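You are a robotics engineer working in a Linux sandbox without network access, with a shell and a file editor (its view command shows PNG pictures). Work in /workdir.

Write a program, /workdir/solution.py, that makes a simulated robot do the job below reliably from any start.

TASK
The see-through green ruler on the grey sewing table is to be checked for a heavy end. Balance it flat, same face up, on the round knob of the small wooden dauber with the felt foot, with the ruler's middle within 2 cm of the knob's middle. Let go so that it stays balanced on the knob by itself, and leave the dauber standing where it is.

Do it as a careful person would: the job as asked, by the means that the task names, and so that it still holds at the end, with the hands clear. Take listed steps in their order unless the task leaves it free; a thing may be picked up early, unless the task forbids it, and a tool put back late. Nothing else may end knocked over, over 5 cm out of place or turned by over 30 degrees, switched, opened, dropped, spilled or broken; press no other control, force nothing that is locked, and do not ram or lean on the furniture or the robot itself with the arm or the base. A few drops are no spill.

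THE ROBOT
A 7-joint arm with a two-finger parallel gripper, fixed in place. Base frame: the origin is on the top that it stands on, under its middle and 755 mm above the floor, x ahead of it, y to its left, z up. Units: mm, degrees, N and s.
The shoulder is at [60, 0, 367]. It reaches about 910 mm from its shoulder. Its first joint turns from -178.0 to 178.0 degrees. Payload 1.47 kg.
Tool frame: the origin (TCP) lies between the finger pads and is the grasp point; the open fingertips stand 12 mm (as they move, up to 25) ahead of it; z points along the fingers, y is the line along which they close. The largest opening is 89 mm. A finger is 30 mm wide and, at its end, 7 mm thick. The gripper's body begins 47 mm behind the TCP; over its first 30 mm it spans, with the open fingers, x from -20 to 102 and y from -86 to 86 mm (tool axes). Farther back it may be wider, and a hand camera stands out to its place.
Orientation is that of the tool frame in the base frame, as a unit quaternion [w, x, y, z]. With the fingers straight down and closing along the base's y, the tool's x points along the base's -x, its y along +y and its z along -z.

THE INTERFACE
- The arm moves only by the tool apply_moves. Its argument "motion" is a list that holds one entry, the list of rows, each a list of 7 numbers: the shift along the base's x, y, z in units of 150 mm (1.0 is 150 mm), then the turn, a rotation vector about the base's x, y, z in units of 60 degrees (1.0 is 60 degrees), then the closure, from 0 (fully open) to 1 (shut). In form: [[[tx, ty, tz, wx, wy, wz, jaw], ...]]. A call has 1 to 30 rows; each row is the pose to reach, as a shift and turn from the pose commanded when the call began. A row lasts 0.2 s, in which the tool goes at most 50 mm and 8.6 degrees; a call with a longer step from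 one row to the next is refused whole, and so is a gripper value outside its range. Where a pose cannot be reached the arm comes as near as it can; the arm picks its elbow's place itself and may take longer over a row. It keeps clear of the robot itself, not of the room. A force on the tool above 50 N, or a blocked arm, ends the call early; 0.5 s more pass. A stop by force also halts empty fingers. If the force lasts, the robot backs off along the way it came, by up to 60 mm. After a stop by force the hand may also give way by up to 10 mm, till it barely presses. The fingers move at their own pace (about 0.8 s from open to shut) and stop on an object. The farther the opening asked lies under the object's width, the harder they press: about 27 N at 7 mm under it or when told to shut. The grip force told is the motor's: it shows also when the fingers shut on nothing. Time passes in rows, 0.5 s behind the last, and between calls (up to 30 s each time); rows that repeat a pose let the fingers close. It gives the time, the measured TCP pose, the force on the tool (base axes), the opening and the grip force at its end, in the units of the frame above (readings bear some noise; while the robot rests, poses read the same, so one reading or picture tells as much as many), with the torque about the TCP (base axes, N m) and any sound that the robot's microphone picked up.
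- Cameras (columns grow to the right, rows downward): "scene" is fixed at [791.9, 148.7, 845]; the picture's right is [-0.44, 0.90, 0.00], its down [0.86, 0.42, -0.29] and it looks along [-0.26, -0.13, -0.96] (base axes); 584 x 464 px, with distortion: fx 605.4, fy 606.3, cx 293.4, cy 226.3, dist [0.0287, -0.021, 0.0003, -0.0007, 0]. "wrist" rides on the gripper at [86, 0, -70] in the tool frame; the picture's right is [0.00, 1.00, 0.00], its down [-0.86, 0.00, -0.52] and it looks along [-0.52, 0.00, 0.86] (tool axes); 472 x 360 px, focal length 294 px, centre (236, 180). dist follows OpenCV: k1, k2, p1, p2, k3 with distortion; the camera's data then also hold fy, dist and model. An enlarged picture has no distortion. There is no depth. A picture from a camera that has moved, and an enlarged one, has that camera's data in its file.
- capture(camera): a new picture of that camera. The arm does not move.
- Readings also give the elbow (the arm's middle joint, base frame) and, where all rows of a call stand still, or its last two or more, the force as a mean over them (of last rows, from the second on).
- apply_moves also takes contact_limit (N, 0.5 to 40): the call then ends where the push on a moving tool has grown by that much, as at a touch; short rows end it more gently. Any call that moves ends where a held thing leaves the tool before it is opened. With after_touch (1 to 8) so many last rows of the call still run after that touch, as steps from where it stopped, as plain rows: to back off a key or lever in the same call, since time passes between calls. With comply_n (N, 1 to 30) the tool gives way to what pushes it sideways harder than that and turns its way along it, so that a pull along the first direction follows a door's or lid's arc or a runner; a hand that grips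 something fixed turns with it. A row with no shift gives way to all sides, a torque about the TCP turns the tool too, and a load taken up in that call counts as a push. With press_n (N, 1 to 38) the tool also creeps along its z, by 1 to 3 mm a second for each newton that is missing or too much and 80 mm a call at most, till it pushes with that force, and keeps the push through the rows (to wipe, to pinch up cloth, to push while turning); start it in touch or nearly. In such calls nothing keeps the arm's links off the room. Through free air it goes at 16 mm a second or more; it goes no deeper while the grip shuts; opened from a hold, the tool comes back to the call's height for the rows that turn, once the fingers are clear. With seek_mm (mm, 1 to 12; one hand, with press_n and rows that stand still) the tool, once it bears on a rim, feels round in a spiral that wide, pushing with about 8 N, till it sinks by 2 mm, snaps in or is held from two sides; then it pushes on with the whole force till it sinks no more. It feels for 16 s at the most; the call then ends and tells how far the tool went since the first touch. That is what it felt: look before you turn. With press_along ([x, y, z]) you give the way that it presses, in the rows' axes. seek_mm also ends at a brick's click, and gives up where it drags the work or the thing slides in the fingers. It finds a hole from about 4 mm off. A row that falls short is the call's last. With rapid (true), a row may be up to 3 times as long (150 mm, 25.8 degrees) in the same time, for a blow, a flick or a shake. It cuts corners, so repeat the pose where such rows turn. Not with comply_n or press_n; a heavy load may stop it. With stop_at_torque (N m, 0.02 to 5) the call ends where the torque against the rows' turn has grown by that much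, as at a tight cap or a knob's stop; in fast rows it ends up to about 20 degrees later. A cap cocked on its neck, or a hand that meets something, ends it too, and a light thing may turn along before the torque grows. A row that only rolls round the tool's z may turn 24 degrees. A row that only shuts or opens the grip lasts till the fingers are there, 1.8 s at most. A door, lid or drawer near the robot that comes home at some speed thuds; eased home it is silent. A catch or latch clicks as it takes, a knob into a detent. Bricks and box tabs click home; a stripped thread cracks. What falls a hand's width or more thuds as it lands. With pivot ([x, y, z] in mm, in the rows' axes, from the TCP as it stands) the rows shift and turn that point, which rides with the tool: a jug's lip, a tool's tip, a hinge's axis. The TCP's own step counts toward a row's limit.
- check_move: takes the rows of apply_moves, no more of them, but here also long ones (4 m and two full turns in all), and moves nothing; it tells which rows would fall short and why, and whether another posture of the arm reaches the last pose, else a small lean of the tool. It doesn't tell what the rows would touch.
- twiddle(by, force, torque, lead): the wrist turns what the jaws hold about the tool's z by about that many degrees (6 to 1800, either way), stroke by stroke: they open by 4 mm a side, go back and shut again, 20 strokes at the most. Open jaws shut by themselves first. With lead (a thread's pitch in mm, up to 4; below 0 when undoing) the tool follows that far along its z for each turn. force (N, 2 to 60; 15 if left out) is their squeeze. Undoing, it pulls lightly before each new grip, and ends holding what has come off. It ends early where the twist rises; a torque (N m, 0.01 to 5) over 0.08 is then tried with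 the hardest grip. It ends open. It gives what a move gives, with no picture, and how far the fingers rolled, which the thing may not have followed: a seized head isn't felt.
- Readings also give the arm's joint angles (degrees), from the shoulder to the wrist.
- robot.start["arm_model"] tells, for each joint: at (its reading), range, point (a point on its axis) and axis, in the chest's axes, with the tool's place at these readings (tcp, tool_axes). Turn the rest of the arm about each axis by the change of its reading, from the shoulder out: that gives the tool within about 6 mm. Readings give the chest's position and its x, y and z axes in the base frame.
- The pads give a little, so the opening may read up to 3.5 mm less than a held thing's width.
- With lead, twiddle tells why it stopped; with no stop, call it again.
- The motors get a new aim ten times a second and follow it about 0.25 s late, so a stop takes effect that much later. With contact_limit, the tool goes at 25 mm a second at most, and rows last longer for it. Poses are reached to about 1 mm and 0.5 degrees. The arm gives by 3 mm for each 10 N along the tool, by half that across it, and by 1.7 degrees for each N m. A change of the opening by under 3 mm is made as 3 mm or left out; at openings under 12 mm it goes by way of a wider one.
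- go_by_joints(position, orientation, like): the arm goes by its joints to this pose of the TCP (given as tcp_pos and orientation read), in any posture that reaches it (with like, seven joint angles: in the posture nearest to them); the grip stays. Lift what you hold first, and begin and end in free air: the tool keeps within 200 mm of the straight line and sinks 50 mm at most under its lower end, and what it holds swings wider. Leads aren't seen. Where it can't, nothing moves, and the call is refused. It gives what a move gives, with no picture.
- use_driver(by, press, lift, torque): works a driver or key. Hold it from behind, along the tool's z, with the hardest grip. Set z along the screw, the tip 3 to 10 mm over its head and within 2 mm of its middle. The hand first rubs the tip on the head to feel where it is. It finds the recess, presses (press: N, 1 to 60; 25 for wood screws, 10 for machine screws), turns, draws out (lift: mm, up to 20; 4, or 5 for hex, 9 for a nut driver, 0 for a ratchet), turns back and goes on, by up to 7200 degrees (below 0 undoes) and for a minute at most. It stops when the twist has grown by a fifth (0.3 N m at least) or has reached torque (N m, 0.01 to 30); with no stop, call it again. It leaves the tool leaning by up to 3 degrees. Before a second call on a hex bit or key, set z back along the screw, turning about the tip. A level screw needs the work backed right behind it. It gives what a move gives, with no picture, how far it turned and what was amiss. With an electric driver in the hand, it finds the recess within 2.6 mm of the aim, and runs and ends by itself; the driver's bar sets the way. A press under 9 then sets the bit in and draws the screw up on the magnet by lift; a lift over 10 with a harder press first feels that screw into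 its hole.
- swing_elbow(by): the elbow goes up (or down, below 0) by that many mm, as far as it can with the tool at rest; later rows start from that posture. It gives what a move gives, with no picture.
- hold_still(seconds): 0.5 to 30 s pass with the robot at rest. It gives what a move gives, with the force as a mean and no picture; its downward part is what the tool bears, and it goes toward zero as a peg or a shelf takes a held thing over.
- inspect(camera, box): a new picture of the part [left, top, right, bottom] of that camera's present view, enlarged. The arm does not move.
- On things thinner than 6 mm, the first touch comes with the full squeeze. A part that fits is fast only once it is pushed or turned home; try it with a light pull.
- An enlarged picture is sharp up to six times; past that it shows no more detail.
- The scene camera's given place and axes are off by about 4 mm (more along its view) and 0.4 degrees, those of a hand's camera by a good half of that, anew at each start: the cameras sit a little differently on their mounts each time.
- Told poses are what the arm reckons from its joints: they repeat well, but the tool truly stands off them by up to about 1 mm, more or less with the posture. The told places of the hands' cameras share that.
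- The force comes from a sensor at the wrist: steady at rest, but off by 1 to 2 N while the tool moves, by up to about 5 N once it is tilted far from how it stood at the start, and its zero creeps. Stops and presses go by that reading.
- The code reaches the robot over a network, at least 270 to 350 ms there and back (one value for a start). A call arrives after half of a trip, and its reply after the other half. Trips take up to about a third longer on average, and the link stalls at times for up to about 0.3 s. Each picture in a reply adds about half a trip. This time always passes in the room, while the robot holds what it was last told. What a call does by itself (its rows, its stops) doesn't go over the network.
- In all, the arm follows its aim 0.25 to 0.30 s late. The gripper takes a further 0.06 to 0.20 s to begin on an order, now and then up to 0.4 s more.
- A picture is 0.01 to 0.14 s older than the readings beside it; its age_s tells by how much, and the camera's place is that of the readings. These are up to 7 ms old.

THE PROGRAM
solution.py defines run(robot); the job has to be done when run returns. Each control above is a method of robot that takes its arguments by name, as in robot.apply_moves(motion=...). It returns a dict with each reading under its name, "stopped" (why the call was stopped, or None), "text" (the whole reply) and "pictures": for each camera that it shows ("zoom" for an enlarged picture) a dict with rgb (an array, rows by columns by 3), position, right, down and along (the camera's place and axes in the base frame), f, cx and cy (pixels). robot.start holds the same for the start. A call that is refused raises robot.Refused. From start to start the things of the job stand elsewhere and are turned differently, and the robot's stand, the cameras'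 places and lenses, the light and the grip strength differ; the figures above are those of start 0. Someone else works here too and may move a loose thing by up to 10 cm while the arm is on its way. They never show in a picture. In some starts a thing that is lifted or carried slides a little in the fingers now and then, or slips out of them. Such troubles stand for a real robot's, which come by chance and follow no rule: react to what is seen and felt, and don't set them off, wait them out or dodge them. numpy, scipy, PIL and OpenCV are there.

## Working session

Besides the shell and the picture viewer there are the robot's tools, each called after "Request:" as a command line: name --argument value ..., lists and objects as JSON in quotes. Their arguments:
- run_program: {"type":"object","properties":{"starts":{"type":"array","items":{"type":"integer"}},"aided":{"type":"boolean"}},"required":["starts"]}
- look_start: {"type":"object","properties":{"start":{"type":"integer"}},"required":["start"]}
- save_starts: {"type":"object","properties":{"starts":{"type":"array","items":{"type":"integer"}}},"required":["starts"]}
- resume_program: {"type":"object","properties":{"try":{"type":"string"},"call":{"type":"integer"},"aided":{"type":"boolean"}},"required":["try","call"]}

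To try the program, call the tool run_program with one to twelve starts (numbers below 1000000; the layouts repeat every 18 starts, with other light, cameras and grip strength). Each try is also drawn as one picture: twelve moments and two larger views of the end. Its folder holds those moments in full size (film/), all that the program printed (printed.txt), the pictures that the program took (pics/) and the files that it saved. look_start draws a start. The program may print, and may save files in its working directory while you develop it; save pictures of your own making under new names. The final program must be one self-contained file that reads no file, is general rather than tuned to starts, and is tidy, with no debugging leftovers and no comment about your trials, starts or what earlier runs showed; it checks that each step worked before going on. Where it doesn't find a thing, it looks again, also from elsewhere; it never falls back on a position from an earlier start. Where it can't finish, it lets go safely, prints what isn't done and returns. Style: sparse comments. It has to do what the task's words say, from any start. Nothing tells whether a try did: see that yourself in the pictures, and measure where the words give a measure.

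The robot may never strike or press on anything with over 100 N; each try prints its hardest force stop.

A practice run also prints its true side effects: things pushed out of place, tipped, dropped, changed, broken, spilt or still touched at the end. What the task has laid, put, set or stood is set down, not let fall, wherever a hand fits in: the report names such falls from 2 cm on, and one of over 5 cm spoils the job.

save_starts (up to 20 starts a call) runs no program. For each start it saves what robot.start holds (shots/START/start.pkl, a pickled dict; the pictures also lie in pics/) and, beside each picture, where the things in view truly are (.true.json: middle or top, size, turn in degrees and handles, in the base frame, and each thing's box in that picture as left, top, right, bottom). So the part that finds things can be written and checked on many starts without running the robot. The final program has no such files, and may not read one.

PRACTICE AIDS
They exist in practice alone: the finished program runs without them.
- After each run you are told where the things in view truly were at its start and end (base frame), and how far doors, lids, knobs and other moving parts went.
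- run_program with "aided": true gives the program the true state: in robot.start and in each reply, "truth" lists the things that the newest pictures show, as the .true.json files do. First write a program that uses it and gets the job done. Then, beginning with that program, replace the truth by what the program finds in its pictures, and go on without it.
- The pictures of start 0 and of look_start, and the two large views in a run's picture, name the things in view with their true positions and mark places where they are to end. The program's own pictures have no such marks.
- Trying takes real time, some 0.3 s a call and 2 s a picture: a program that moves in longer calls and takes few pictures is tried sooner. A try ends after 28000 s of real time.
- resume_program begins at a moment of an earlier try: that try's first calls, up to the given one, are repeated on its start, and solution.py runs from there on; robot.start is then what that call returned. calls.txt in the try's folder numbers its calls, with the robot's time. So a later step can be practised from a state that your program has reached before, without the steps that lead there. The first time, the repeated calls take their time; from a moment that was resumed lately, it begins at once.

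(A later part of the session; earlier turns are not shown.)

```bash
cd /workdir; cat > mont.py <<'E'
import sys,cv2,numpy as np
cols=int(sys.argv[1]); h=int(sys.argv[2]); fs=sys.argv[3:]
ims=[]
for f in fs:
    i=cv2.imread(f); i=cv2.resize(i,(int(i.shape[1]*h/i.shape[0]),h),interpolation=cv2.INTER_CUBIC if h>i.shape[0] else cv2.INTER_AREA)
    cv2.putText(i,'/'.join(f.split('/')[-3:]).replace('/pics',''),(4,14),0,0.45,(0,255,255),1); ims.append(i)
w=max(i.shape[1] for i in ims)
ims=[np.pad(i,((0,0),(0,w-i.shape[1]),(0,0))) for i in ims]
while len(ims)%cols: ims.append(np.zeros_like(ims[0]))
cv2.imwrite('/workdir/v.png',np.vstack([np.hstack(ims[k:k+cols]) for k in range(0,len(ims),cols)]))
E
python3 mont.py 2 480 $(ls runs/005_start0/pics/*wrist.png | tail -4)
```

```text
(no output)
```

View /workdir/v.png

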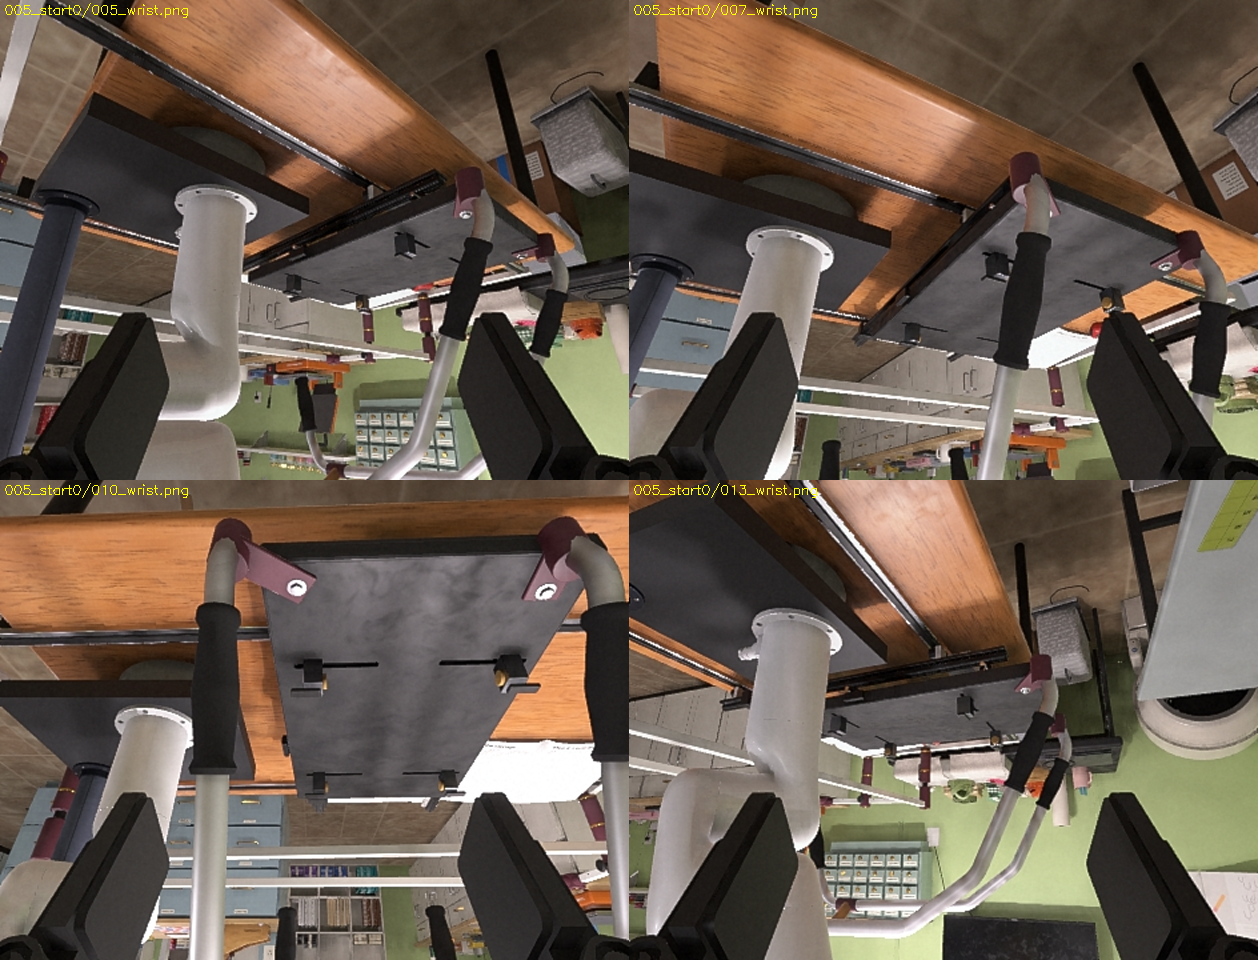

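```bash
cd /workdir; cat > tri.py <<'E'
import json,numpy as np
def cam(n): return json.load(open(f'runs/005_start0/pics/{n}_wrist.json'))
def ray(c,u,v):
    u/=4/3;v/=4/3
    d=np.array(c['along'])+np.array(c['right'])*(u-c['cx'])/c['f']+np.array(c['down'])*(v-c['cy'])/c['f']
    return np.array(c['position']),d/np.linalg.norm(d)
def tri(obs):
    A=0;b=0
    rs=[ray(cam(n),u,v) for n,u,v in obs]
    for o,d in rs:
        M=np.eye(3)-np.outer(d,d);A=A+M;b=b+M@o
    p=np.linalg.solve(A,b)
    return p.round(0),[round(np.linalg.norm(np.cross(p-o,d))) for o,d in rs]
print('foot',tri([('005',468,180),('007',395,165),('010',232,50),('013',411,183)]))
print('grip lo',tri([('005',478,240),('007',404,236),('010',218,125),('013',416,235)]))
print('grip hi',tri([('005',452,337),('007',383,365),('010',214,290),('013',389,307)]))
print('bend',tri([('005',410,452),('013',340,405)]))
for (n,u,v) in [('013',340,405),('013',275,450),('013',205,445),('007',362,478),('010',208,478)]:
    o,d=ray(cam(n),u,v); print(n,(o+d*(-205-o[1])/d[1]).round())
E
python3 tri.py
```

```text
foot (array([ 390., -177.,  125.]), [4, 2, 7, 4])
grip lo (array([ 388., -176.,  215.]), [2, 1, 3, 2])
grip hi (array([ 337., -177.,  324.]), [3, 1, 1, 3])
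bend (array([ 263., -175.,  455.]), [3, 3])
013 [ 254. -205.  461.]
013 [ 149. -205.  527.]
013 [  23. -205.  527.]
007 [ 257. -205.  408.]
010 [ 394. -205.  440.]
```

Request:
save_starts --starts '[18,19,20,21,22,23,24,25,26,27,28,29,30,31,32,33,34,35]'

```text
shots/18: start.pkl, pics/000_scene.true.json, pics/000_wrist.true.json
shots/19: start.pkl, pics/000_scene.true.json, pics/000_wrist.true.json
shots/20: start.pkl, pics/000_scene.true.json, pics/000_wrist.true.json
shots/21: start.pkl, pics/000_scene.true.json, pics/000_wrist.true.json
shots/22: start.pkl, pics/000_scene.true.json, pics/000_wrist.true.json
shots/23: start.pkl, pics/000_scene.true.json, pics/000_wrist.true.json
shots/24: start.pkl, pics/000_scene.true.json, pics/000_wrist.true.json
shots/25: start.pkl, pics/000_scene.true.json, pics/000_wrist.true.json
shots/26: start.pkl, pics/000_scene.true.json, pics/000_wrist.true.json
shots/27: start.pkl, pics/000_scene.true.json, pics/000_wrist.true.json
shots/28: start.pkl, pics/000_scene.true.json, pics/000_wrist.true.json
shots/29: start.pkl, pics/000_scene.true.json, pics/000_wrist.true.json
shots/30: start.pkl, pics/000_scene.true.json, pics/000_wrist.true.json
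shots/31: start.pkl, pics/000_scene.true.json, pics/000_wrist.true.json
shots/32: start.pkl, pics/000_scene.true.json, pics/000_wrist.true.json
shots/33: start.pkl, pics/000_scene.true.json, pics/000_wrist.true.json
shots/34: start.pkl, pics/000_scene.true.json, pics/000_wrist.true.json
shots/35: start.pkl, pics/000_scene.true.json, pics/000_wrist.true.json
```

```bash
cd /workdir; cat > show2.py <<'E'
import pickle, json, numpy as np
for s in range(36):
    d=pickle.load(open(f'shots/{s}/start.pkl','rb'))
    T={t['name']:t for c in ('scene','wrist') for t in json.load(open(f'shots/{s}/pics/000_{c}.true.json'))['things']}
    print(s,d['tcp_pos'],d['joint angles'],T['quilting ruler']['centre'][:2],T['quilting ruler']['yaw'],T['felt dauber']['centre'][:2],np.round(d['pictures']['scene']['position']))
E
python3 show2.py
```

```text
0 [491.5, -120.9, 265.1] [-15.3, 0.2, -0.3, 127.5, 0.0, 52.3, 164.4] [680.0, -95.0] -98.0 [730.0, 250.0] [792. 149. 845.]
1 [338.2, 357.2, 265.4] [46.4, 1.1, 5.7, 126.3, -0.1, 52.6, -127.8] [716.0, -84.0] -98.0 [730.0, 250.0] [805.  26. 904.]
2 [516.9, 134.0, 253.5] [-54.0, 21.1, 74.9, 121.3, -24.9, 55.6, -145.4] [652.0, -31.0] -98.0 [730.0, 250.0] [ 798. -115.  797.]
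3 [513.0, -149.5, 211.7] [0.7, 10.9, -19.4, 124.7, 5.1, 45.0, 158.0] [643.0, -22.0] -98.0 [730.0, 250.0] [820. 179. 811.]
4 [484.5, 223.9, 236.5] [1.0, 9.4, 27.6, 122.5, -5.8, 49.3, -147.9] [733.0, -36.0] -98.0 [780.0, 250.0] [766.  93. 849.]
5 [402.2, 321.6, 196.5] [36.2, 10.8, 7.2, 127.1, -2.0, 42.2, -135.3] [692.0, -90.0] -98.0 [780.0, 250.0] [807. -17. 874.]
6 [481.0, -208.5, 207.9] [8.5, 11.7, -35.4, 126.3, 9.3, 44.6, 146.6] [727.0, -194.0] -98.0 [730.0, 250.0] [877. -15. 882.]
7 [528.3, 79.7, 176.1] [-47.5, 26.7, 59.1, 125.0, -32.8, 45.4, -147.0] [763.0, -178.0] -98.0 [780.0, 250.0] [918. -61. 874.]
8 [534.2, 6.5, 181.3] [-52.7, 22.9, 55.1, 125.5, -27.2, 44.2, -159.7] [680.0, -183.0] -98.0 [730.0, 250.0] [818. 213. 850.]
9 [482.0, -229.5, 247.8] [-25.6, 7.5, -3.0, 121.7, 0.5, 50.8, 151.1] [713.0, -227.0] -98.0 [730.0, 250.0] [846. 182. 875.]
10 [487.5, 217.8, 229.3] [-1.0, 10.2, 28.9, 123.0, -6.6, 48.2, -148.1] [666.0, -76.0] -98.0 [730.0, 250.0] [796.  74. 840.]
11 [422.8, -311.6, 198.3] [-25.4, 12.4, -15.5, 125.0, 4.8, 43.2, 135.9] [690.0, -50.0] -98.0 [730.0, 250.0] [879.  55. 856.]
12 [581.7, 268.7, 178.6] [3.5, 35.4, 28.3, 97.7, -20.4, 52.0, -139.8] [654.0, -68.0] -98.0 [730.0, 250.0] [844. -38. 813.]
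13 [519.4, -123.7, 212.2] [-121.9, -48.4, 96.0, 120.8, 54.5, 66.0, 127.3] [731.0, -126.0] -98.0 [780.0, 250.0] [838.  63. 866.]
14 [499.2, -190.3, 178.1] [16.2, 18.7, -40.4, 125.3, 18.2, 41.7, 143.5] [661.0, -107.0] -98.0 [730.0, 250.0] [589. 127. 875.]
15 [501.3, -184.0, 245.3] [-11.2, 7.4, -11.7, 122.4, 2.0, 50.3, 156.0] [711.0, -95.0] -98.0 [730.0, 200.0] [763. 271. 805.]
16 [487.3, -218.8, 249.4] [-21.6, 7.2, -5.6, 121.7, 0.9, 51.1, 152.3] [728.0, -43.0] -98.0 [780.0, 250.0] [902.  33. 842.]
17 [504.7, -176.5, 180.1] [18.1, 18.4, -40.6, 125.3, 17.9, 41.8, 145.4] [685.0, -247.0] -98.0 [730.0, 250.0] [828.  76. 900.]
18 [574.1, 284.5, 180.3] [7.4, 34.7, 25.8, 97.6, -18.4, 51.9, -139.4] [680.0, -95.0] -98.0 [730.0, 250.0] [869. -12. 831.]
19 [466.3, -259.5, 197.9] [-1.3, 14.9, -32.1, 123.9, 11.4, 43.9, 139.2] [716.0, -84.0] -98.0 [730.0, 250.0] [783.  94. 860.]
20 [374.2, -272.5, 242.1] [-44.1, -3.5, 3.2, 135.9, 0.3, 47.5, 138.9] [652.0, -31.0] -98.0 [730.0, 250.0] [660. -55. 916.]
21 [450.2, -287.0, 171.8] [-15.7, 17.1, -21.0, 124.5, 9.5, 39.8, 136.9] [643.0, -22.0] -98.0 [730.0, 250.0] [307.   5. 864.]
22 [411.1, -296.0, 223.7] [-26.3, 6.2, -14.0, 128.0, 2.1, 46.0, 138.3] [733.0, -36.0] -98.0 [780.0, 250.0] [725.  15. 922.]
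23 [528.3, -76.0, 234.3] [16.2, 8.5, -26.0, 123.9, 5.0, 48.6, 167.2] [692.0, -90.0] -98.0 [780.0, 250.0] [ 569. -180.  843.]
24 [579.6, 273.4, 211.2] [2.4, 32.9, 30.7, 96.4, -19.5, 56.1, -140.0] [727.0, -194.0] -98.0 [730.0, 250.0] [859. 125. 878.]
25 [410.3, -341.5, 177.5] [-33.7, 16.3, -10.7, 123.3, 4.6, 40.7, 132.4] [763.0, -178.0] -98.0 [780.0, 250.0] [ 806. -166.  905.]
26 [341.4, 287.8, 172.6] [40.0, 3.0, 5.7, 142.3, -0.5, 34.7, -134.0] [680.0, -183.0] -98.0 [730.0, 250.0] [744.  92. 911.]
27 [350.0, -342.5, 230.2] [-47.3, 3.6, -2.5, 129.8, 0.2, 46.6, 130.1] [713.0, -227.0] -98.0 [730.0, 250.0] [ 780.  -55. 1287.]
28 [532.8, 40.8, 207.0] [-61.5, 28.5, 70.5, 123.7, -35.0, 51.6, -150.0] [666.0, -76.0] -98.0 [730.0, 250.0] [ 491. -117.  846.]
29 [300.6, 365.7, 189.7] [51.1, 6.4, 5.6, 134.3, -1.1, 39.3, -122.5] [690.0, -50.0] -98.0 [730.0, 250.0] [755. 216. 895.]
30 [504.6, -94.0, 220.7] [24.1, 6.9, -36.5, 129.1, 5.8, 45.4, 163.8] [654.0, -68.0] -98.0 [730.0, 250.0] [655.  90. 862.]
31 [340.3, 274.1, 246.7] [38.6, -8.4, 5.7, 140.3, 1.1, 48.1, -136.4] [731.0, -126.0] -98.0 [780.0, 250.0] [780. -10. 907.]
32 [533.2, -8.8, 207.4] [-25.0, 42.3, 39.4, 86.6, 150.9, -61.9, 21.1] [661.0, -107.0] -98.0 [730.0, 250.0] [746. 114. 859.]
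33 [638.5, 55.5, 233.5] [-39.8, 41.9, 58.7, 95.2, -38.9, 65.6, -150.7] [711.0, -95.0] -98.0 [730.0, 200.0] [667.  18. 867.]
34 [439.0, -304.6, 252.9] [-18.1, 8.6, -21.4, 120.1, 4.0, 52.0, 138.2] [728.0, -43.0] -98.0 [780.0, 250.0] [802. 112. 906.]
35 [427.6, 284.6, 160.5] [20.5, 15.1, 17.2, 129.2, -7.4, 36.7, -136.9] [685.0, -247.0] -98.0 [730.0, 250.0] [784. -43. 926.]
```

```bash
cd /workdir; python3 mont.py 3 440 $(for s in 20 21 23 27 28 33; do echo shots/$s/pics/000_scene.png; done)
```

```text
(no output)
```

View /workdir/v.png

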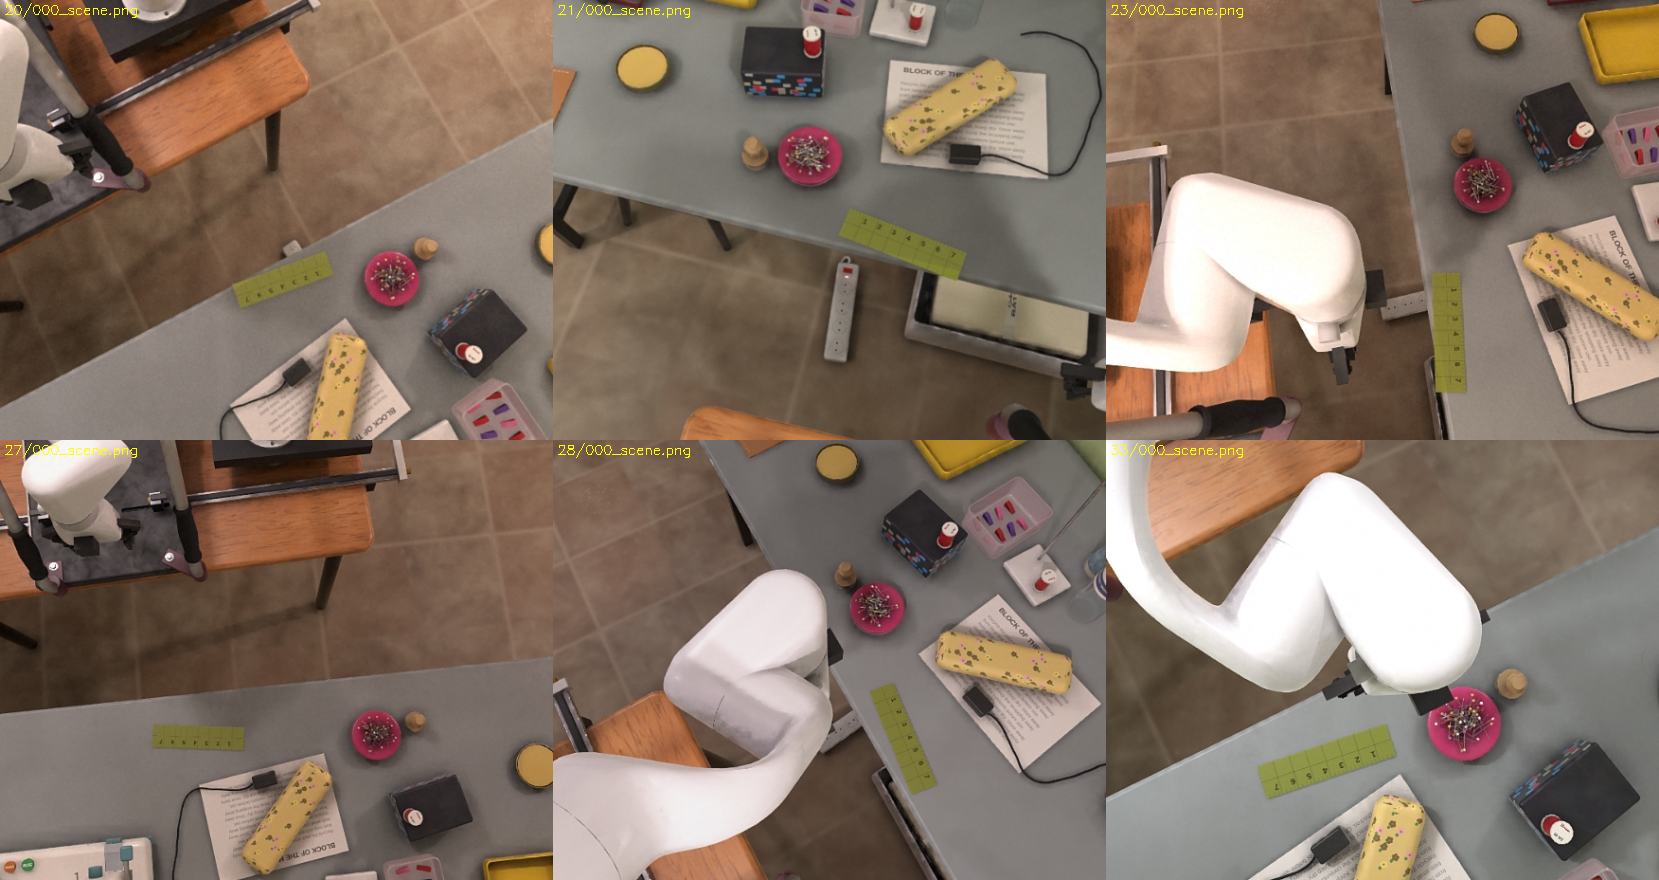

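```bash
cd /workdir; cat > kin.py <<'E'
import pickle,numpy as np
from scipy.spatial.transform import Rotation as Rot
from scipy.optimize import least_squares
d=pickle.load(open('shots/0/start.pkl','rb')); M=d['arm_model']; CH=np.array([0,0,367.])
def fk(q):
    R=np.eye(3);t=np.zeros(3);pts=[];axes=[]
    for i in range(7):
        p=np.array(M['point'][i]);a=np.array(M['axis'][i]);a=a/np.linalg.norm(a)
        pts.append(R@p+t+CH);axes.append(R@a)
        Ri=Rot.from_rotvec(a*np.radians(q[i]-M['at'][i])).as_matrix()
        t=t+R@(p-Ri@p);R=R@Ri
    return R@np.array(M['tcp'])+t+CH, R@np.array(M['tool_axes']).T, np.array(pts),np.array(axes)
lo,hi=np.array(M['range']).T
def ik(p,R,elbow,q0=(25,75,-55,70,70,65,0)):
    def res(q):
        P,RR,pts,_=fk(q)
        return np.r_[P-p,Rot.from_matrix(RR@R.T).as_rotvec()*300,0.02*(pts[3]-elbow)]
    s=least_squares(res,np.array(q0,float),bounds=(lo+2,hi-2))
    return s.x,np.linalg.norm(s.fun[:6])
def seg(a,b,n=12): return np.linspace(a,b,n)
def tube(dx=0,dy=0):
    P=np.array([(390,-177,125),(388,-176,215),(263,-175,455),(160,-175,520),(0,-180,520)],float)+[dx,dy,0]
    return np.vstack([seg(P[i],P[i+1],25) for i in range(4)])
def clearance(q,T):
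    P,R,pts,ax=fk(q)
    D=lambda S: np.linalg.norm(S[:,None]-T[None],axis=2).min()
    return round(D(seg(pts[1],pts[3]))),round(D(seg(pts[3],pts[4]))),round(min(D(seg(pts[4],pts[6])),D(seg(pts[6],P))))
def tool(heading,lean):
    return (Rot.from_euler('z',heading+180,degrees=True)*Rot.from_euler('y',180+lean,degrees=True)).as_matrix()
if __name__=='__main__':
    print(tool(0,25).round(2))
    q,e=ik(np.array([680,-95,-12.]),tool(-98,0),np.array([333,-66,466]),(-10,70,0,60,0,60,90)); print('run 003',q.round(),e,clearance(q,tube()))
    for (x,y,dx) in [(680,-95,0),(727,-194,0),(763,-178,50),(713,-227,0),(685,-247,0),(733,-36,50),(643,-22,0),(700,-340,0),(770,-290,0),(830,-250,50)]:
        for lean,off in [(0,0),(0,70),(15,30),(25,0),(25,20)]:
            p=np.array([x,y,-10.])+off*np.array([np.cos(np.radians(82)),np.sin(np.radians(82)),0])
            q,e=ik(p,tool(-98,lean),np.array([300,200,500]),(25,75,-55,70,70,65,60))
            print((x,y),lean,off,q.round(),round(e,1),fk(q)[2][3].round(),clearance(q,tube(dx)))
E
python3 kin.py
```

```text
[[ 0.91 -0.    0.42]
 [-0.   -1.   -0.  ]
 [ 0.42  0.   -0.91]]
run 003 [-15.  62.   8.  81. -11.  38.  96.] 0.0036811914654203623 (122, 128, 233)
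(680, -95) 0 0 [ 25.  77. -50.  77.  64.  56.  59.] 0.1 [342.  89. 401.] (235, 236, 267)
(680, -95) 0 70 [ 29.  75. -46.  77.  60.  54.  67.] 0.1 [334. 110. 408.] (235, 271, 304)
(680, -95) 15 30 [ 29.  75. -44.  77.  40.  48.  80.] 0.1 [333. 112. 405.] (235, 273, 305)
(680, -95) 25 0 [ 29.  76. -43.  76.  26.  46.  90.] 0.1 [335. 109. 399.] (235, 269, 302)
(680, -95) 25 20 [ 29.  76. -42.  75.  24.  47.  92.] 0.1 [333. 114. 400.] (235, 278, 315)
(727, -194) 0 0 [  4.  87. -50.  46.  58.  65.  64.] 0.3 [356. -22. 347.] (156, 149, 278)
(727, -194) 0 70 [ 11.  85. -48.  51.  57.  63.  68.] 0.2 [357.  17. 356.] (189, 191, 297)
(727, -194) 15 30 [ 12.  86. -47.  51.  39.  57.  78.] 0.2 [357.  22. 353.] (194, 195, 298)
(727, -194) 25 0 [ 11.  87. -46.  50.  27.  55.  86.] 0.2 [356.  20. 345.] (192, 192, 297)
(727, -194) 25 20 [ 12.  87. -45.  50.  26.  55.  88.] 0.2 [356.  27. 346.] (198, 201, 305)
(763, -178) 0 0 [-14.  91.  -1.  23.   1.  64.  83.] 10.6 [343. -71. 309.] (112, 87, 240)
(763, -178) 0 70 [-8. 91. -2. 24.  2. 65. 89.] 7.3 [349. -44. 309.] (137, 123, 264)
(763, -178) 15 30 [ -4.  92. -16.  24.   1.  64.  94.] 8.6 [349. -35. 306.] (145, 133, 270)
(763, -178) 25 0 [ -2.  94. -25.  24.   1.  64.  97.] 11.1 [348. -32. 300.] (149, 136, 270)
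(763, -178) 25 20 [ -0.  94. -25.  24.   1.  65.  98.] 11.7 [349. -24. 301.] (156, 146, 279)
(713, -227) 0 0 [  2.  87. -52.  48.  61.  65.  60.] 0.3 [356. -30. 348.] (148, 138, 266)
(713, -227) 0 70 [ 10.  85. -51.  54.  60.  62.  63.] 0.2 [357.  14. 361.] (187, 183, 280)
(713, -227) 15 30 [ 11.  85. -49.  56.  43.  55.  73.] 0.2 [357.  20. 358.] (192, 188, 279)
(713, -227) 25 0 [ 11.  86. -48.  55.  30.  51.  81.] 0.2 [357.  18. 350.] (191, 184, 276)
(713, -227) 25 20 [ 13.  86. -47.  56.  29.  52.  83.] 0.2 [356.  27. 353.] (198, 195, 284)
(685, -247) 0 0 [  6.  85. -55.  59.  65.  63.  52.] 0.2 [357. -13. 362.] (165, 146, 245)
(685, -247) 0 70 [ 14.  82. -53.  65.  64.  61.  56.] 0.1 [356.  30. 375.] (199, 187, 256)
(685, -247) 15 30 [ 15.  82. -50.  67.  48.  51.  66.] 0.1 [355.  37. 372.] (204, 190, 253)
(685, -247) 25 0 [ 14.  84. -49.  66.  35.  46.  75.] 0.1 [356.  35. 366.] (203, 185, 248)
(685, -247) 25 20 [ 16.  83. -49.  67.  34.  46.  77.] 0.1 [354.  45. 369.] (210, 196, 255)
(733, -36) 0 0 [ 21.  81. -45.  59.  55.  59.  73.] 0.1 [349.  69. 375.] (236, 230, 284)
(733, -36) 0 70 [ 23.  81. -41.  54.  49.  59.  83.] 0.2 [346.  82. 371.] (236, 254, 327)
(733, -36) 15 30 [ 22.  83. -39.  52.  30.  58.  94.] 0.2 [346.  82. 364.] (236, 255, 333)
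(733, -36) 25 0 [ 21.  85. -39.  49.  18.  60. 101.] 0.2 [347.  77. 354.] (236, 252, 335)
(733, -36) 25 20 [ 21.  86. -37.  45.  16.  62. 103.] 0.3 [347.  77. 348.] (236, 253, 350)
(643, -22) 0 0 [ 36.  70. -46.  91.  64.  49.  61.] 0.0 [315. 138. 434.] (235, 270, 279)
(643, -22) 0 70 [ 38.  68. -42.  88.  57.  47.  71.] 0.0 [307. 150. 440.] (235, 310, 325)
(643, -22) 15 30 [ 38.  68. -40.  88.  36.  43.  87.] 0.0 [308. 150. 438.] (235, 311, 325)
(643, -22) 25 0 [ 37.  69. -39.  88.  21.  42.  98.] 0.0 [311. 147. 432.] (235, 307, 323)
(643, -22) 25 20 [ 37.  69. -38.  86.  19.  44. 101.] 0.0 [309. 149. 432.] (235, 317, 336)
(700, -340) 0 0 [-28.  91.  -2.  23.   2.  64.  70.] 10.2 [ 318. -137.  309.] (43, 25, 264)
(700, -340) 0 70 [ -7.  90. -48.  38.  55.  66.  61.] 0.5 [346. -75. 334.] (102, 94, 266)
(700, -340) 15 30 [ -4.  90. -49.  42.  41.  57.  68.] 0.4 [350. -60. 333.] (118, 107, 261)
(700, -340) 25 0 [ -4.  92. -48.  41.  30.  53.  75.] 0.4 [348. -61. 324.] (115, 103, 258)
(700, -340) 25 20 [ -1.  90. -49.  45.  31.  52.  75.] 0.3 [352. -44. 330.] (133, 120, 259)
(770, -290) 0 0 [-22.  91.  -0.  23.   0.  61.  76.] 43.6 [ 330. -110.  307.] (66, 55, 269)
(770, -290) 0 70 [-17.  91.  -0.  23.   0.  62.  81.] 32.4 [339. -85. 308.] (90, 84, 281)
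(770, -290) 15 30 [-13.  93. -15.  23.   0.  60.  86.] 31.7 [340. -79. 303.] (97, 91, 282)
(770, -290) 25 0 [-11.  94. -25.  23.   0.  58.  89.] 33.5 [339. -77. 298.] (99, 92, 280)
(770, -290) 25 20 [ -9.  94. -25.  23.   0.  59.  90.] 31.6 [341. -69. 298.] (107, 101, 286)
(830, -250) 0 0 [-18.  91.  -0.  23.   0.  57.  80.] 77.8 [337. -90. 307.] (98, 61, 228)
(830, -250) 0 70 [-13.  91.  -0.  23.   0.  58.  85.] 70.4 [344. -66. 307.] (117, 94, 244)
(830, -250) 15 30 [ -9.  92. -15.  23.   0.  57.  89.] 70.7 [345. -61. 304.] (122, 100, 246)
(830, -250) 25 0 [ -7.  94. -25.  23.  -0.  56.  92.] 72.7 [344. -59. 299.] (125, 101, 245)
(830, -250) 25 20 [ -6.  94. -25.  23.   0.  57.  94.] 71.9 [345. -52. 299.] (131, 111, 252)
```

```bash
cd /workdir; cat > lib1.py <<'E'
import numpy as np, cv2, pickle
from scipy.spatial.transform import Rotation as Rot
from scipy.optimize import least_squares

def unit(deg):
    return np.array([np.cos(np.radians(deg)), np.sin(np.radians(deg)), 0.0])

def tool(heading, lean=0.0):
    return (Rot.from_euler('z', heading + 180, degrees=True) * Rot.from_euler('y', 180 + lean, degrees=True)).as_matrix()

def rot_of(q):
    return Rot.from_quat([q[1], q[2], q[3], q[0]]).as_matrix()

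class Arm:
    def __init__(s, robot):
        s.r = robot; s.last = robot.start; s.jaw = 0.0
        s.M = robot.start['arm_model']; s.chest = np.array(robot.start['chest position']); s.CA = np.array(robot.start['chest axes']).T
        s.sync()
    def sync(s):
        s.p = np.array(s.last['tcp_pos'], float); s.R = rot_of(s.last['orientation'])
    def fk(s, q):
        M = s.M; R = np.eye(3); t = np.zeros(3); pts = []
        for i in range(7):
            p = np.array(M['point'][i]); a = np.array(M['axis'][i])
            pts.append(R @ p + t + s.chest)
            Ri = cv2.Rodrigues(a / np.linalg.norm(a) * np.radians(q[i] - M['at'][i]))[0]
            t = t + R @ (p - Ri @ p); R = R @ Ri
        return R @ np.array(M['tcp']) + t + s.chest, R @ np.array(M['tool_axes']).T, pts
    def ik(s, p, R, elbow=(300, 200, 500), q0=(25, 75, -55, 70, 50, 55, 60)):
        lo, hi = np.array(s.M['range']).T
        def res(q):
            P, RR, pts = s.fk(q)
            return np.r_[P - p, Rot.from_matrix(RR @ R.T).as_rotvec() * 300, 0.02 * (pts[3] - elbow)]
        f = least_squares(res, np.array(q0, float), bounds=(lo + 2, hi - 2))
        return f.x, np.linalg.norm(f.fun[:6])
    def log(s, tag):
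        L = s.last
        print(tag, np.round(s.p, 1), round(s.jaw, 2), 't', L['t'], L['tcp_pos'], L['wrist_force'], L.get('mean force'), 'w', L['gripper_width'], L['finger_force'], 'el', np.round(L['elbow']), np.round(L['joint angles']), str(L['stopped'])[:60] if L['stopped'] else '', L.get('sound', ''))
    def joints(s, p, R):
        q, e = s.ik(p, R)
        x, y, z, w = Rot.from_matrix(R).as_quat()
        s.last = s.r.go_by_joints(position=[float(v) for v in p], orientation=[w, x, y, z], like=[float(v) for v in q])
        s.p, s.R = np.array(p, float), R
        s.log('J>')
    def go(s, p=None, R=None, jaw=None, step=35, turn=7, hold=0, **kw):
        p = s.p if p is None else np.array(p, float); R = s.R if R is None else R
        jaw = s.jaw if jaw is None else jaw
        d = p - s.p; w = Rot.from_matrix(R @ s.R.T).as_rotvec(degrees=True)
        n = int(max(1, np.ceil(np.linalg.norm(d) / step), np.ceil(np.linalg.norm(w) / turn)))
        n = min(n, 30 - hold)
        rows = [[*(d * k / n / 150), *(w * k / n / 60), jaw] for k in range(1, n + 1)]
        rows += [rows[-1]] * hold
        s.last = s.r.apply_moves(motion=[[[float(x) for x in r] for r in rows]], **kw)
        s.p, s.R, s.jaw = p, R, jaw
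        if s.last['stopped']:
            s.p = np.array(s.last['tcp_pos'])
        s.log('>>')
        return s.last

TR = {}
def see(robot, cam):
    r = robot.capture(camera=cam)
    out = []
    for t in r['truth']:
        TR[t['name']] = t
        if t['name'] in ('quilting ruler', 'felt dauber'):
            out.append((t['name'][-6:], t['centre'], t['yaw'], t['tilt'], t['foot_top_z']))
    print('   SEE', cam, out)
    return r
E
cat lib1.py > solution.py; cat >> solution.py <<'E'
LEAN = 22
def run(robot):
    for t in robot.start['truth']: TR[t['name']] = t
    a = Arm(robot)
    a.go([a.p[0] + 15, a.p[1], 380])
    a.go([max(a.p[0], 560), a.p[1], 380])
    a.go([560, 100, 380])
    a.joints([580, 60, 220], tool(-98, LEAN))
    see(robot, 'scene')
    for k in range(3):
        t = TR['quilting ruler']; rc = np.array(t['centre']); h = t['yaw']
        R = tool(h, LEAN)
        a.joints([min(rc[0], 720), rc[1], 120] - 40 * unit(h), R)
        see(robot, 'wrist')
        if np.linalg.norm(TR['quilting ruler']['centre'] - rc) < 3: break
    corner = R @ [-15, 0, 23]
    g = rc + 3 * unit(h); g[2] = -35
    if a.ik(g - corner, R)[1] > 1:
        print('unreachable'); return
    a.go(g - corner + [0, 0, 15], jaw=0.25, hold=1)
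    see(robot, 'wrist')
    if np.linalg.norm(TR['quilting ruler']['centre'] - rc) > 3:
        print('MOVED LATE'); return
    a.go(a.p - [0, 0, 25], step=1.5, contact_limit=2)
    a.go(a.p + [0, 0, 2.0], hold=1)
    a.go(jaw=0.56, hold=3)
    zt = a.p[2]
    see(robot, 'wrist')
    a.go(a.p + [0, 0, 15], step=5)
    see(robot, 'wrist')
    a.go(a.p + [0, 0, 75], step=15)
    see(robot, 'wrist')
    dc = np.array(TR['felt dauber']['centre'])
    h2 = -30
    R2 = tool(h2, LEAN)
    def over(dc, z):
        p = dc + 3 * unit(h2) - R2 @ [-15, 0, 23]; p[2] = z
        return p
    a.go(over(dc, zt + 90) + 55 * unit(h2 - 90), R2, step=20, turn=5)
    see(robot, 'wrist')
    dc = np.array(TR['felt dauber']['centre'])
    a.go(over(dc, zt + 70), step=10)
    see(robot, 'wrist')
    if a.last['gripper_width'] < 45: print('LOST'); return
    t = TR['quilting ruler']; e = np.array(TR['felt dauber']['centre']) - t['centre']; e[2] = 0
    a.go(a.p + e, hold=1)
    a.go(a.p - [0, 0, 14], step=0.5, contact_limit=1)
    see(robot, 'wrist')
    a.go(jaw=0.3, hold=3)
    see(robot, 'wrist')
    a.go(jaw=0, hold=3)
    a.go(a.p + [0, 0, 80], step=15)
    see(robot, 'wrist')
E
```

```text
(no output)
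```

Request:
run_program --starts '[4]' --aided true

```text
start 4: the program ran to its end; ended at 35 s after 21 calls; force stops 0; side effects: none; picture: runs/007_start4/film.png
truly, at the start (base frame, mm): quilting ruler middle [733.0, -36.0, -33.0], turned -98.0 degrees; felt dauber middle [780.0, 250.0, -4.0], turned -90.0 degrees; magnetic pin dish middle [800.0, 160.0, -22.0], turned -90.0 degrees
truly, at the end (base frame, mm): quilting ruler middle [729.0, -38.0, -33.0], turned -102.0 degrees; felt dauber middle [780.0, 250.0, -4.0], turned -90.0 degrees; magnetic pin dish middle [800.0, 160.0, -22.0], turned -90.0 degrees; clip tin middle [960.0, 250.0, 0.0], turned -78.0 degrees; open tin of leather balm middle [900.0, 500.0, -26.0], turned -90.0 degrees; rolled floral fabric middle [950.0, -50.0, -10.0], turned -42.0 degrees; power adapter middle [870.0, -90.0, -20.0], turned -80.0 degrees; pattern booklet middle [950.0, -80.0, -33.0], turned -82.0 degrees
0], -98.0, 0, [-35.0, -31.0]), ('dauber', [780.0, 250.0, -4.0], -90.0, 0, [-35.0, 27.0])]
J> [725.6   3.6 120. ] 0.0 t 13.5 [726.0, 3.2, 120.7] [1.0, -0.3, -0.1] None w 88.7 0.0 el [323. 121. 436.] [ 33.  70. -49.  62.  26.  67.  94.]  
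   SEE wrist [(' ruler', [733.0, -36.0, -33.0], -98.0, 0, [-35.0, -31.0]), ('dauber', [780.0, 250.0, -4.0], -90.0, 0, [-35.0, 27.0])]
>> [731.8 -44.2   6.9] 0.25 t 16.1 [731.7, -44.5, 7.0] [0.4, 0.0, 0.1] None w 66.8 0.1 el [345.  87. 369.] [ 24.  82. -44.  55.  28.  59.  94.]  
   SEE wrist [(' ruler', [733.0, -36.0, -33.0], -98.0, 0, [-35.0, -31.0]), ('dauber', [780.0, 250.0, -4.0], -90.0, 0, [-35.0, 27.0])]
>> [731.8 -44.2 -11.2] 0.25 t 20.4 [731.8, -44.2, -11.2] [0.4, -0.1, 0.8] None w 66.8 0.0 el [346.  82. 356.] [ 23.  85. -44.  52.  28.  58.  95.] stopped in row 15: the force on the tool changed by as much  
>> [731.8 -44.2  -9.2] 0.25 t 21.7 [732.0, -44.3, -9.1] [0.5, 0.0, -0.1] None w 66.8 0.1 el [346.  83. 358.] [ 23.  84. -44.  53.  28.  58.  95.]  
>> [731.8 -44.2  -9.2] 0.56 t 23.7 [732.3, -43.9, -7.9] [0.6, 0.7, 2.4] [0.31, 0.56, 1.82] w 50.0 27.9 el [346.  83. 358.] [ 23.  84. -44.  52.  28.  59.  95.]  
   SEE wrist [(' ruler', [734.0, -36.0, -33.0], -98.0, 0, [-35.0, -31.0]), ('dauber', [780.0, 250.0, -4.0], -90.0, 0, [-35.0, 27.0])]
>> [731.8 -44.2   5.8] 0.56 t 25.7 [732.2, -43.8, 5.9] [0.4, 0.1, -0.5] None w 50.0 27.8 el [345.  87. 368.] [ 24.  82. -44.  54.  28.  59.  94.]  
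   SEE wrist [(' ruler', [733.0, -36.0, -20.0], -98.0, 0, [-22.0, -18.0]), ('dauber', [780.0, 250.0, -4.0], -90.0, 0, [-35.0, 27.0])]
>> [731.9 -44.4  81.4] 0.56 t 28.0 [731.9, -44.4, 81.4] [0.3, -0.1, -0.1] None w 38.9 0.1 el [337.  98. 417.] [ 27.  73. -46.  61.  26.  62.  92.] stopped in row 5: the held thing left the tool; the commande 
   SEE wrist [(' ruler', [729.0, -38.0, -33.0], -102.0, 0, [-35.0, -31.0]), ('dauber', [780.0, 250.0, -4.0], -90.0, 0, [-35.0, 27.0])]
>> [759.7 198.2  80.8] 0.56 t 32.1 [759.4, 198.0, 80.8] [-0.1, 0.4, 0.0] None w 38.9 0.1 el [300. 159. 443.] [ 39.  66. -30.  69.  16.  37.  47.]  
   SEE wrist [(' ruler', [729.0, -38.0, -33.0], -102.0, 0, [-35.0, -31.0]), ('dauber', [780.0, 250.0, -4.0], -90.0, 0, [-35.0, 27.0])]
>> [787.2 245.9  60.8] 0.56 t 34.7 [786.9, 245.4, 61.0] [0.3, 0.1, 0.4] None w 38.9 0.1 el [322. 141. 362.] [ 33.  82. -30.  39.  14.  50.  54.]  
   SEE wrist [(' ruler', [729.0, -38.0, -33.0], -102.0, 0, [-35.0, -31.0]), ('dauber', [780.0, 250.0, -4.0], -90.0, 0, [-35.0, 27.0])]
LOST
```

```bash
cd /workdir; head -8 runs/007_start4/printed.txt | cut -c1-220; ls runs/007_start4/pics/*.png; python3 mont.py 3 400 $(ls runs/007_start4/pics/*wrist.png | tail -7 | head -6)
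```

```text
>> [499.5 223.9 380. ] 0.0 t 1.8 [499.4, 223.6, 379.9] [0.1, -0.1, 0.0] None w 88.7 0.2 el [123.  24. 657.] [   0.    3.   28.  105.   -2.   72. -152.]  
>> [560.  223.9 380. ] 0.0 t 3.0 [560.9, 224.3, 380.1] [0.2, 0.1, 0.3] None w 88.7 0.0 el [183.  26. 637.] [   1.   16.   27.   90.   -7.   76. -151.]  
>> [560. 100. 380.] 0.0 t 4.7 [560.1, 100.3, 380.8] [0.3, -0.1, 0.2] None w 88.7 0.1 el [144.   6. 653.] [  -9.    6.   22.  101.   -2.   73. -167.]  
J> [580.  60. 220.] 0.0 t 11.0 [579.6, 59.7, 220.1] [0.4, 0.0, 0.0] None w 88.7 0.1 el [180. 217. 532.] [ 73.  53. -74. 105.  32.  66.  88.]  
   SEE scene [(' ruler', [733.0, -36.0, -33.0], -98.0, 0, [-35.0, -31.0]), ('dauber', [780.0, 250.0, -4.0], -90.0, 0, [-35.0, 27.0])]
J> [725.6   3.6 120. ] 0.0 t 13.5 [726.0, 3.2, 120.7] [1.0, -0.3, -0.1] None w 88.7 0.0 el [323. 121. 436.] [ 33.  70. -49.  62.  26.  67.  94.]  
   SEE wrist [(' ruler', [733.0, -36.0, -33.0], -98.0, 0, [-35.0, -31.0]), ('dauber', [780.0, 250.0, -4.0], -90.0, 0, [-35.0, 27.0])]
>> [731.8 -44.2   6.9] 0.25 t 16.1 [731.7, -44.5, 7.0] [0.4, 0.0, 0.1] None w 66.8 0.1 el [345.  87. 369.] [ 24.  82. -44.  55.  28.  59.  94.]  
runs/007_start4/pics/000_scene.png
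runs/007_start4/pics/000_wrist.png
runs/007_start4/pics/006_scene.png
runs/007_start4/pics/008_wrist.png
runs/007_start4/pics/010_wrist.png
runs/007_start4/pics/016_wrist.png
runs/007_start4/pics/018_wrist.png
runs/007_start4/pics/021_wrist.png
runs/007_start4/pics/023_wrist.png
runs/007_start4/pics/026_wrist.png
```

View /workdir/v.png

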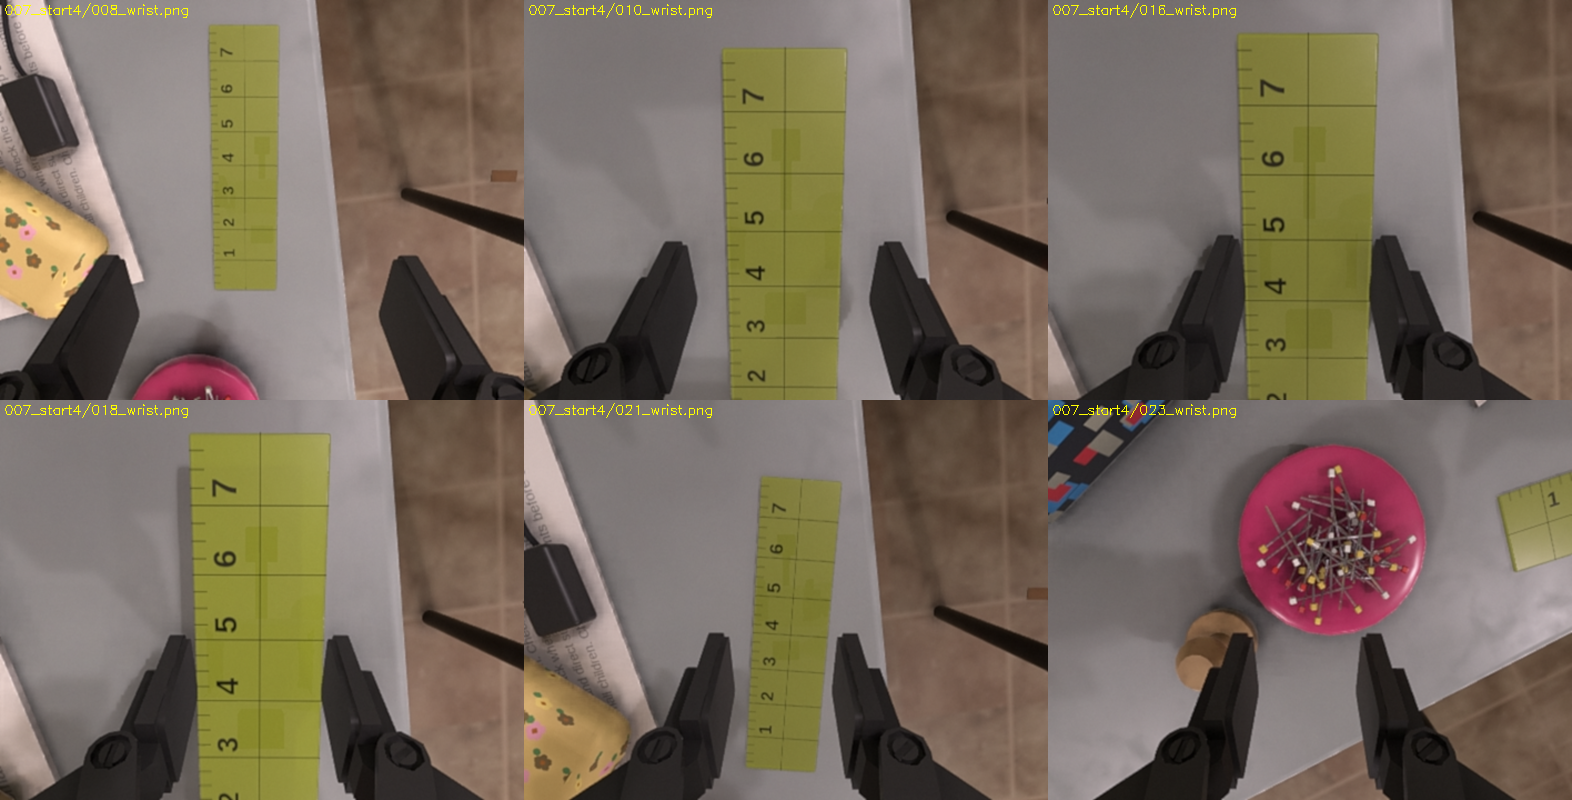

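```bash
cd /workdir; cat > body2.py <<'E'
def run(robot):
    for t in robot.start['truth']: TR[t['name']] = t
    a = Arm(robot)
    a.log = lambda tag: (print('   STOP', a.last['t'], a.last['tcp_pos'], a.last['gripper_width'], a.last['stopped'][:70]) if a.last['stopped'] else None)
    a.go([a.p[0] + 15, a.p[1], 380])
    a.go([max(a.p[0], 560), a.p[1], 380])
    a.go([560, 100, 380])
    a.joints([580, 60, 220], tool(-98, LEAN))
    see(robot, 'scene')
    for attempt in range(4):
        print('ATTEMPT', attempt)
        if attempt_once(robot, a): break
        a.go(a.p + [0, 0, 60], jaw=0)
        a.joints([580, 60, 220], tool(-98, LEAN))
        see(robot, 'scene')

def attempt_once(robot, a):
    for k in range(3):
        t = TR['quilting ruler']; rc = np.array(t['centre']); h = t['yaw']
        if np.sin(np.radians(h)) > 0: h += 180
        R = tool(h, LEAN)
        a.joints([min(rc[0], 720), rc[1], 120] - 40 * unit(h), R)
        see(robot, 'wrist')
        if np.linalg.norm(TR['quilting ruler']['centre'] - rc) < 3: break
    if TR['quilting ruler']['foot_top_z'][1] > -29: print('not flat'); return True
    corner = R @ [-15 if LEAN else 0, 0, 23]
    g = rc - OFF * unit(h); g[2] = -35
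    if a.ik(g - corner, R)[1] > 1:
        print('unreachable'); return True
    a.go(g - corner + [0, 0, 8], jaw=0.25, hold=1)
    see(robot, 'wrist')
    if np.linalg.norm(TR['quilting ruler']['centre'] - rc) > 3:
        print('MOVED LATE'); return
    a.go(a.p - [0, 0, 18], step=1.5, contact_limit=2)
    a.go(a.p + [0, 0, 2.5], hold=1)
    a.go(jaw=0.56, hold=3)
    zt = a.p[2]
    if a.go(a.p + [0, 0, 15], step=5)['stopped']: return
    see(robot, 'wrist')
    if a.go(a.p + [0, 0, 75], step=15)['stopped']: return
    see(robot, 'wrist')
    dc = np.array(TR['felt dauber']['centre'])
    h2 = -30 if LEAN else 10
    R2 = tool(h2, LEAN)
    def over(dc, z):
        p = dc - OFF * unit(h2) - R2 @ [-15 if LEAN else 0, 0, 23]; p[2] = z
        return p
    if a.go(over(dc, zt + 90) + 55 * unit(h2 - 90) - 40 * unit(h2), R2, step=20, turn=5)['stopped']: return
    see(robot, 'wrist')
    dc = np.array(TR['felt dauber']['centre'])
    if a.go(over(dc, zt + 72), step=10)['stopped']: return
    see(robot, 'wrist')
    if a.last['gripper_width'] < 45: print('LOST'); return
    t = TR['quilting ruler']; e = np.array(TR['felt dauber']['centre']) - t['centre']; e[2] = 0
    a.go(a.p + e, hold=1)
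    a.go(a.p - [0, 0, 14], step=0.5, contact_limit=1)
    see(robot, 'wrist')
    a.go(jaw=0.3, hold=3)
    a.go(jaw=0, hold=3)
    a.go(a.p + [0, 0, 80], step=15)
    see(robot, 'wrist')
    return True
E
(cat lib1.py; echo "LEAN, OFF = 22, 0"; cat body2.py) > solution.py
cat > logs.sh <<'E'
#!/bin/bash
for d in $(ls -d runs/*/ | tail -$1); do echo "== $d"; cut -c1-${2:-200} $d/printed.txt; done
E
chmod +x logs.sh
```

```text
(no output)
```

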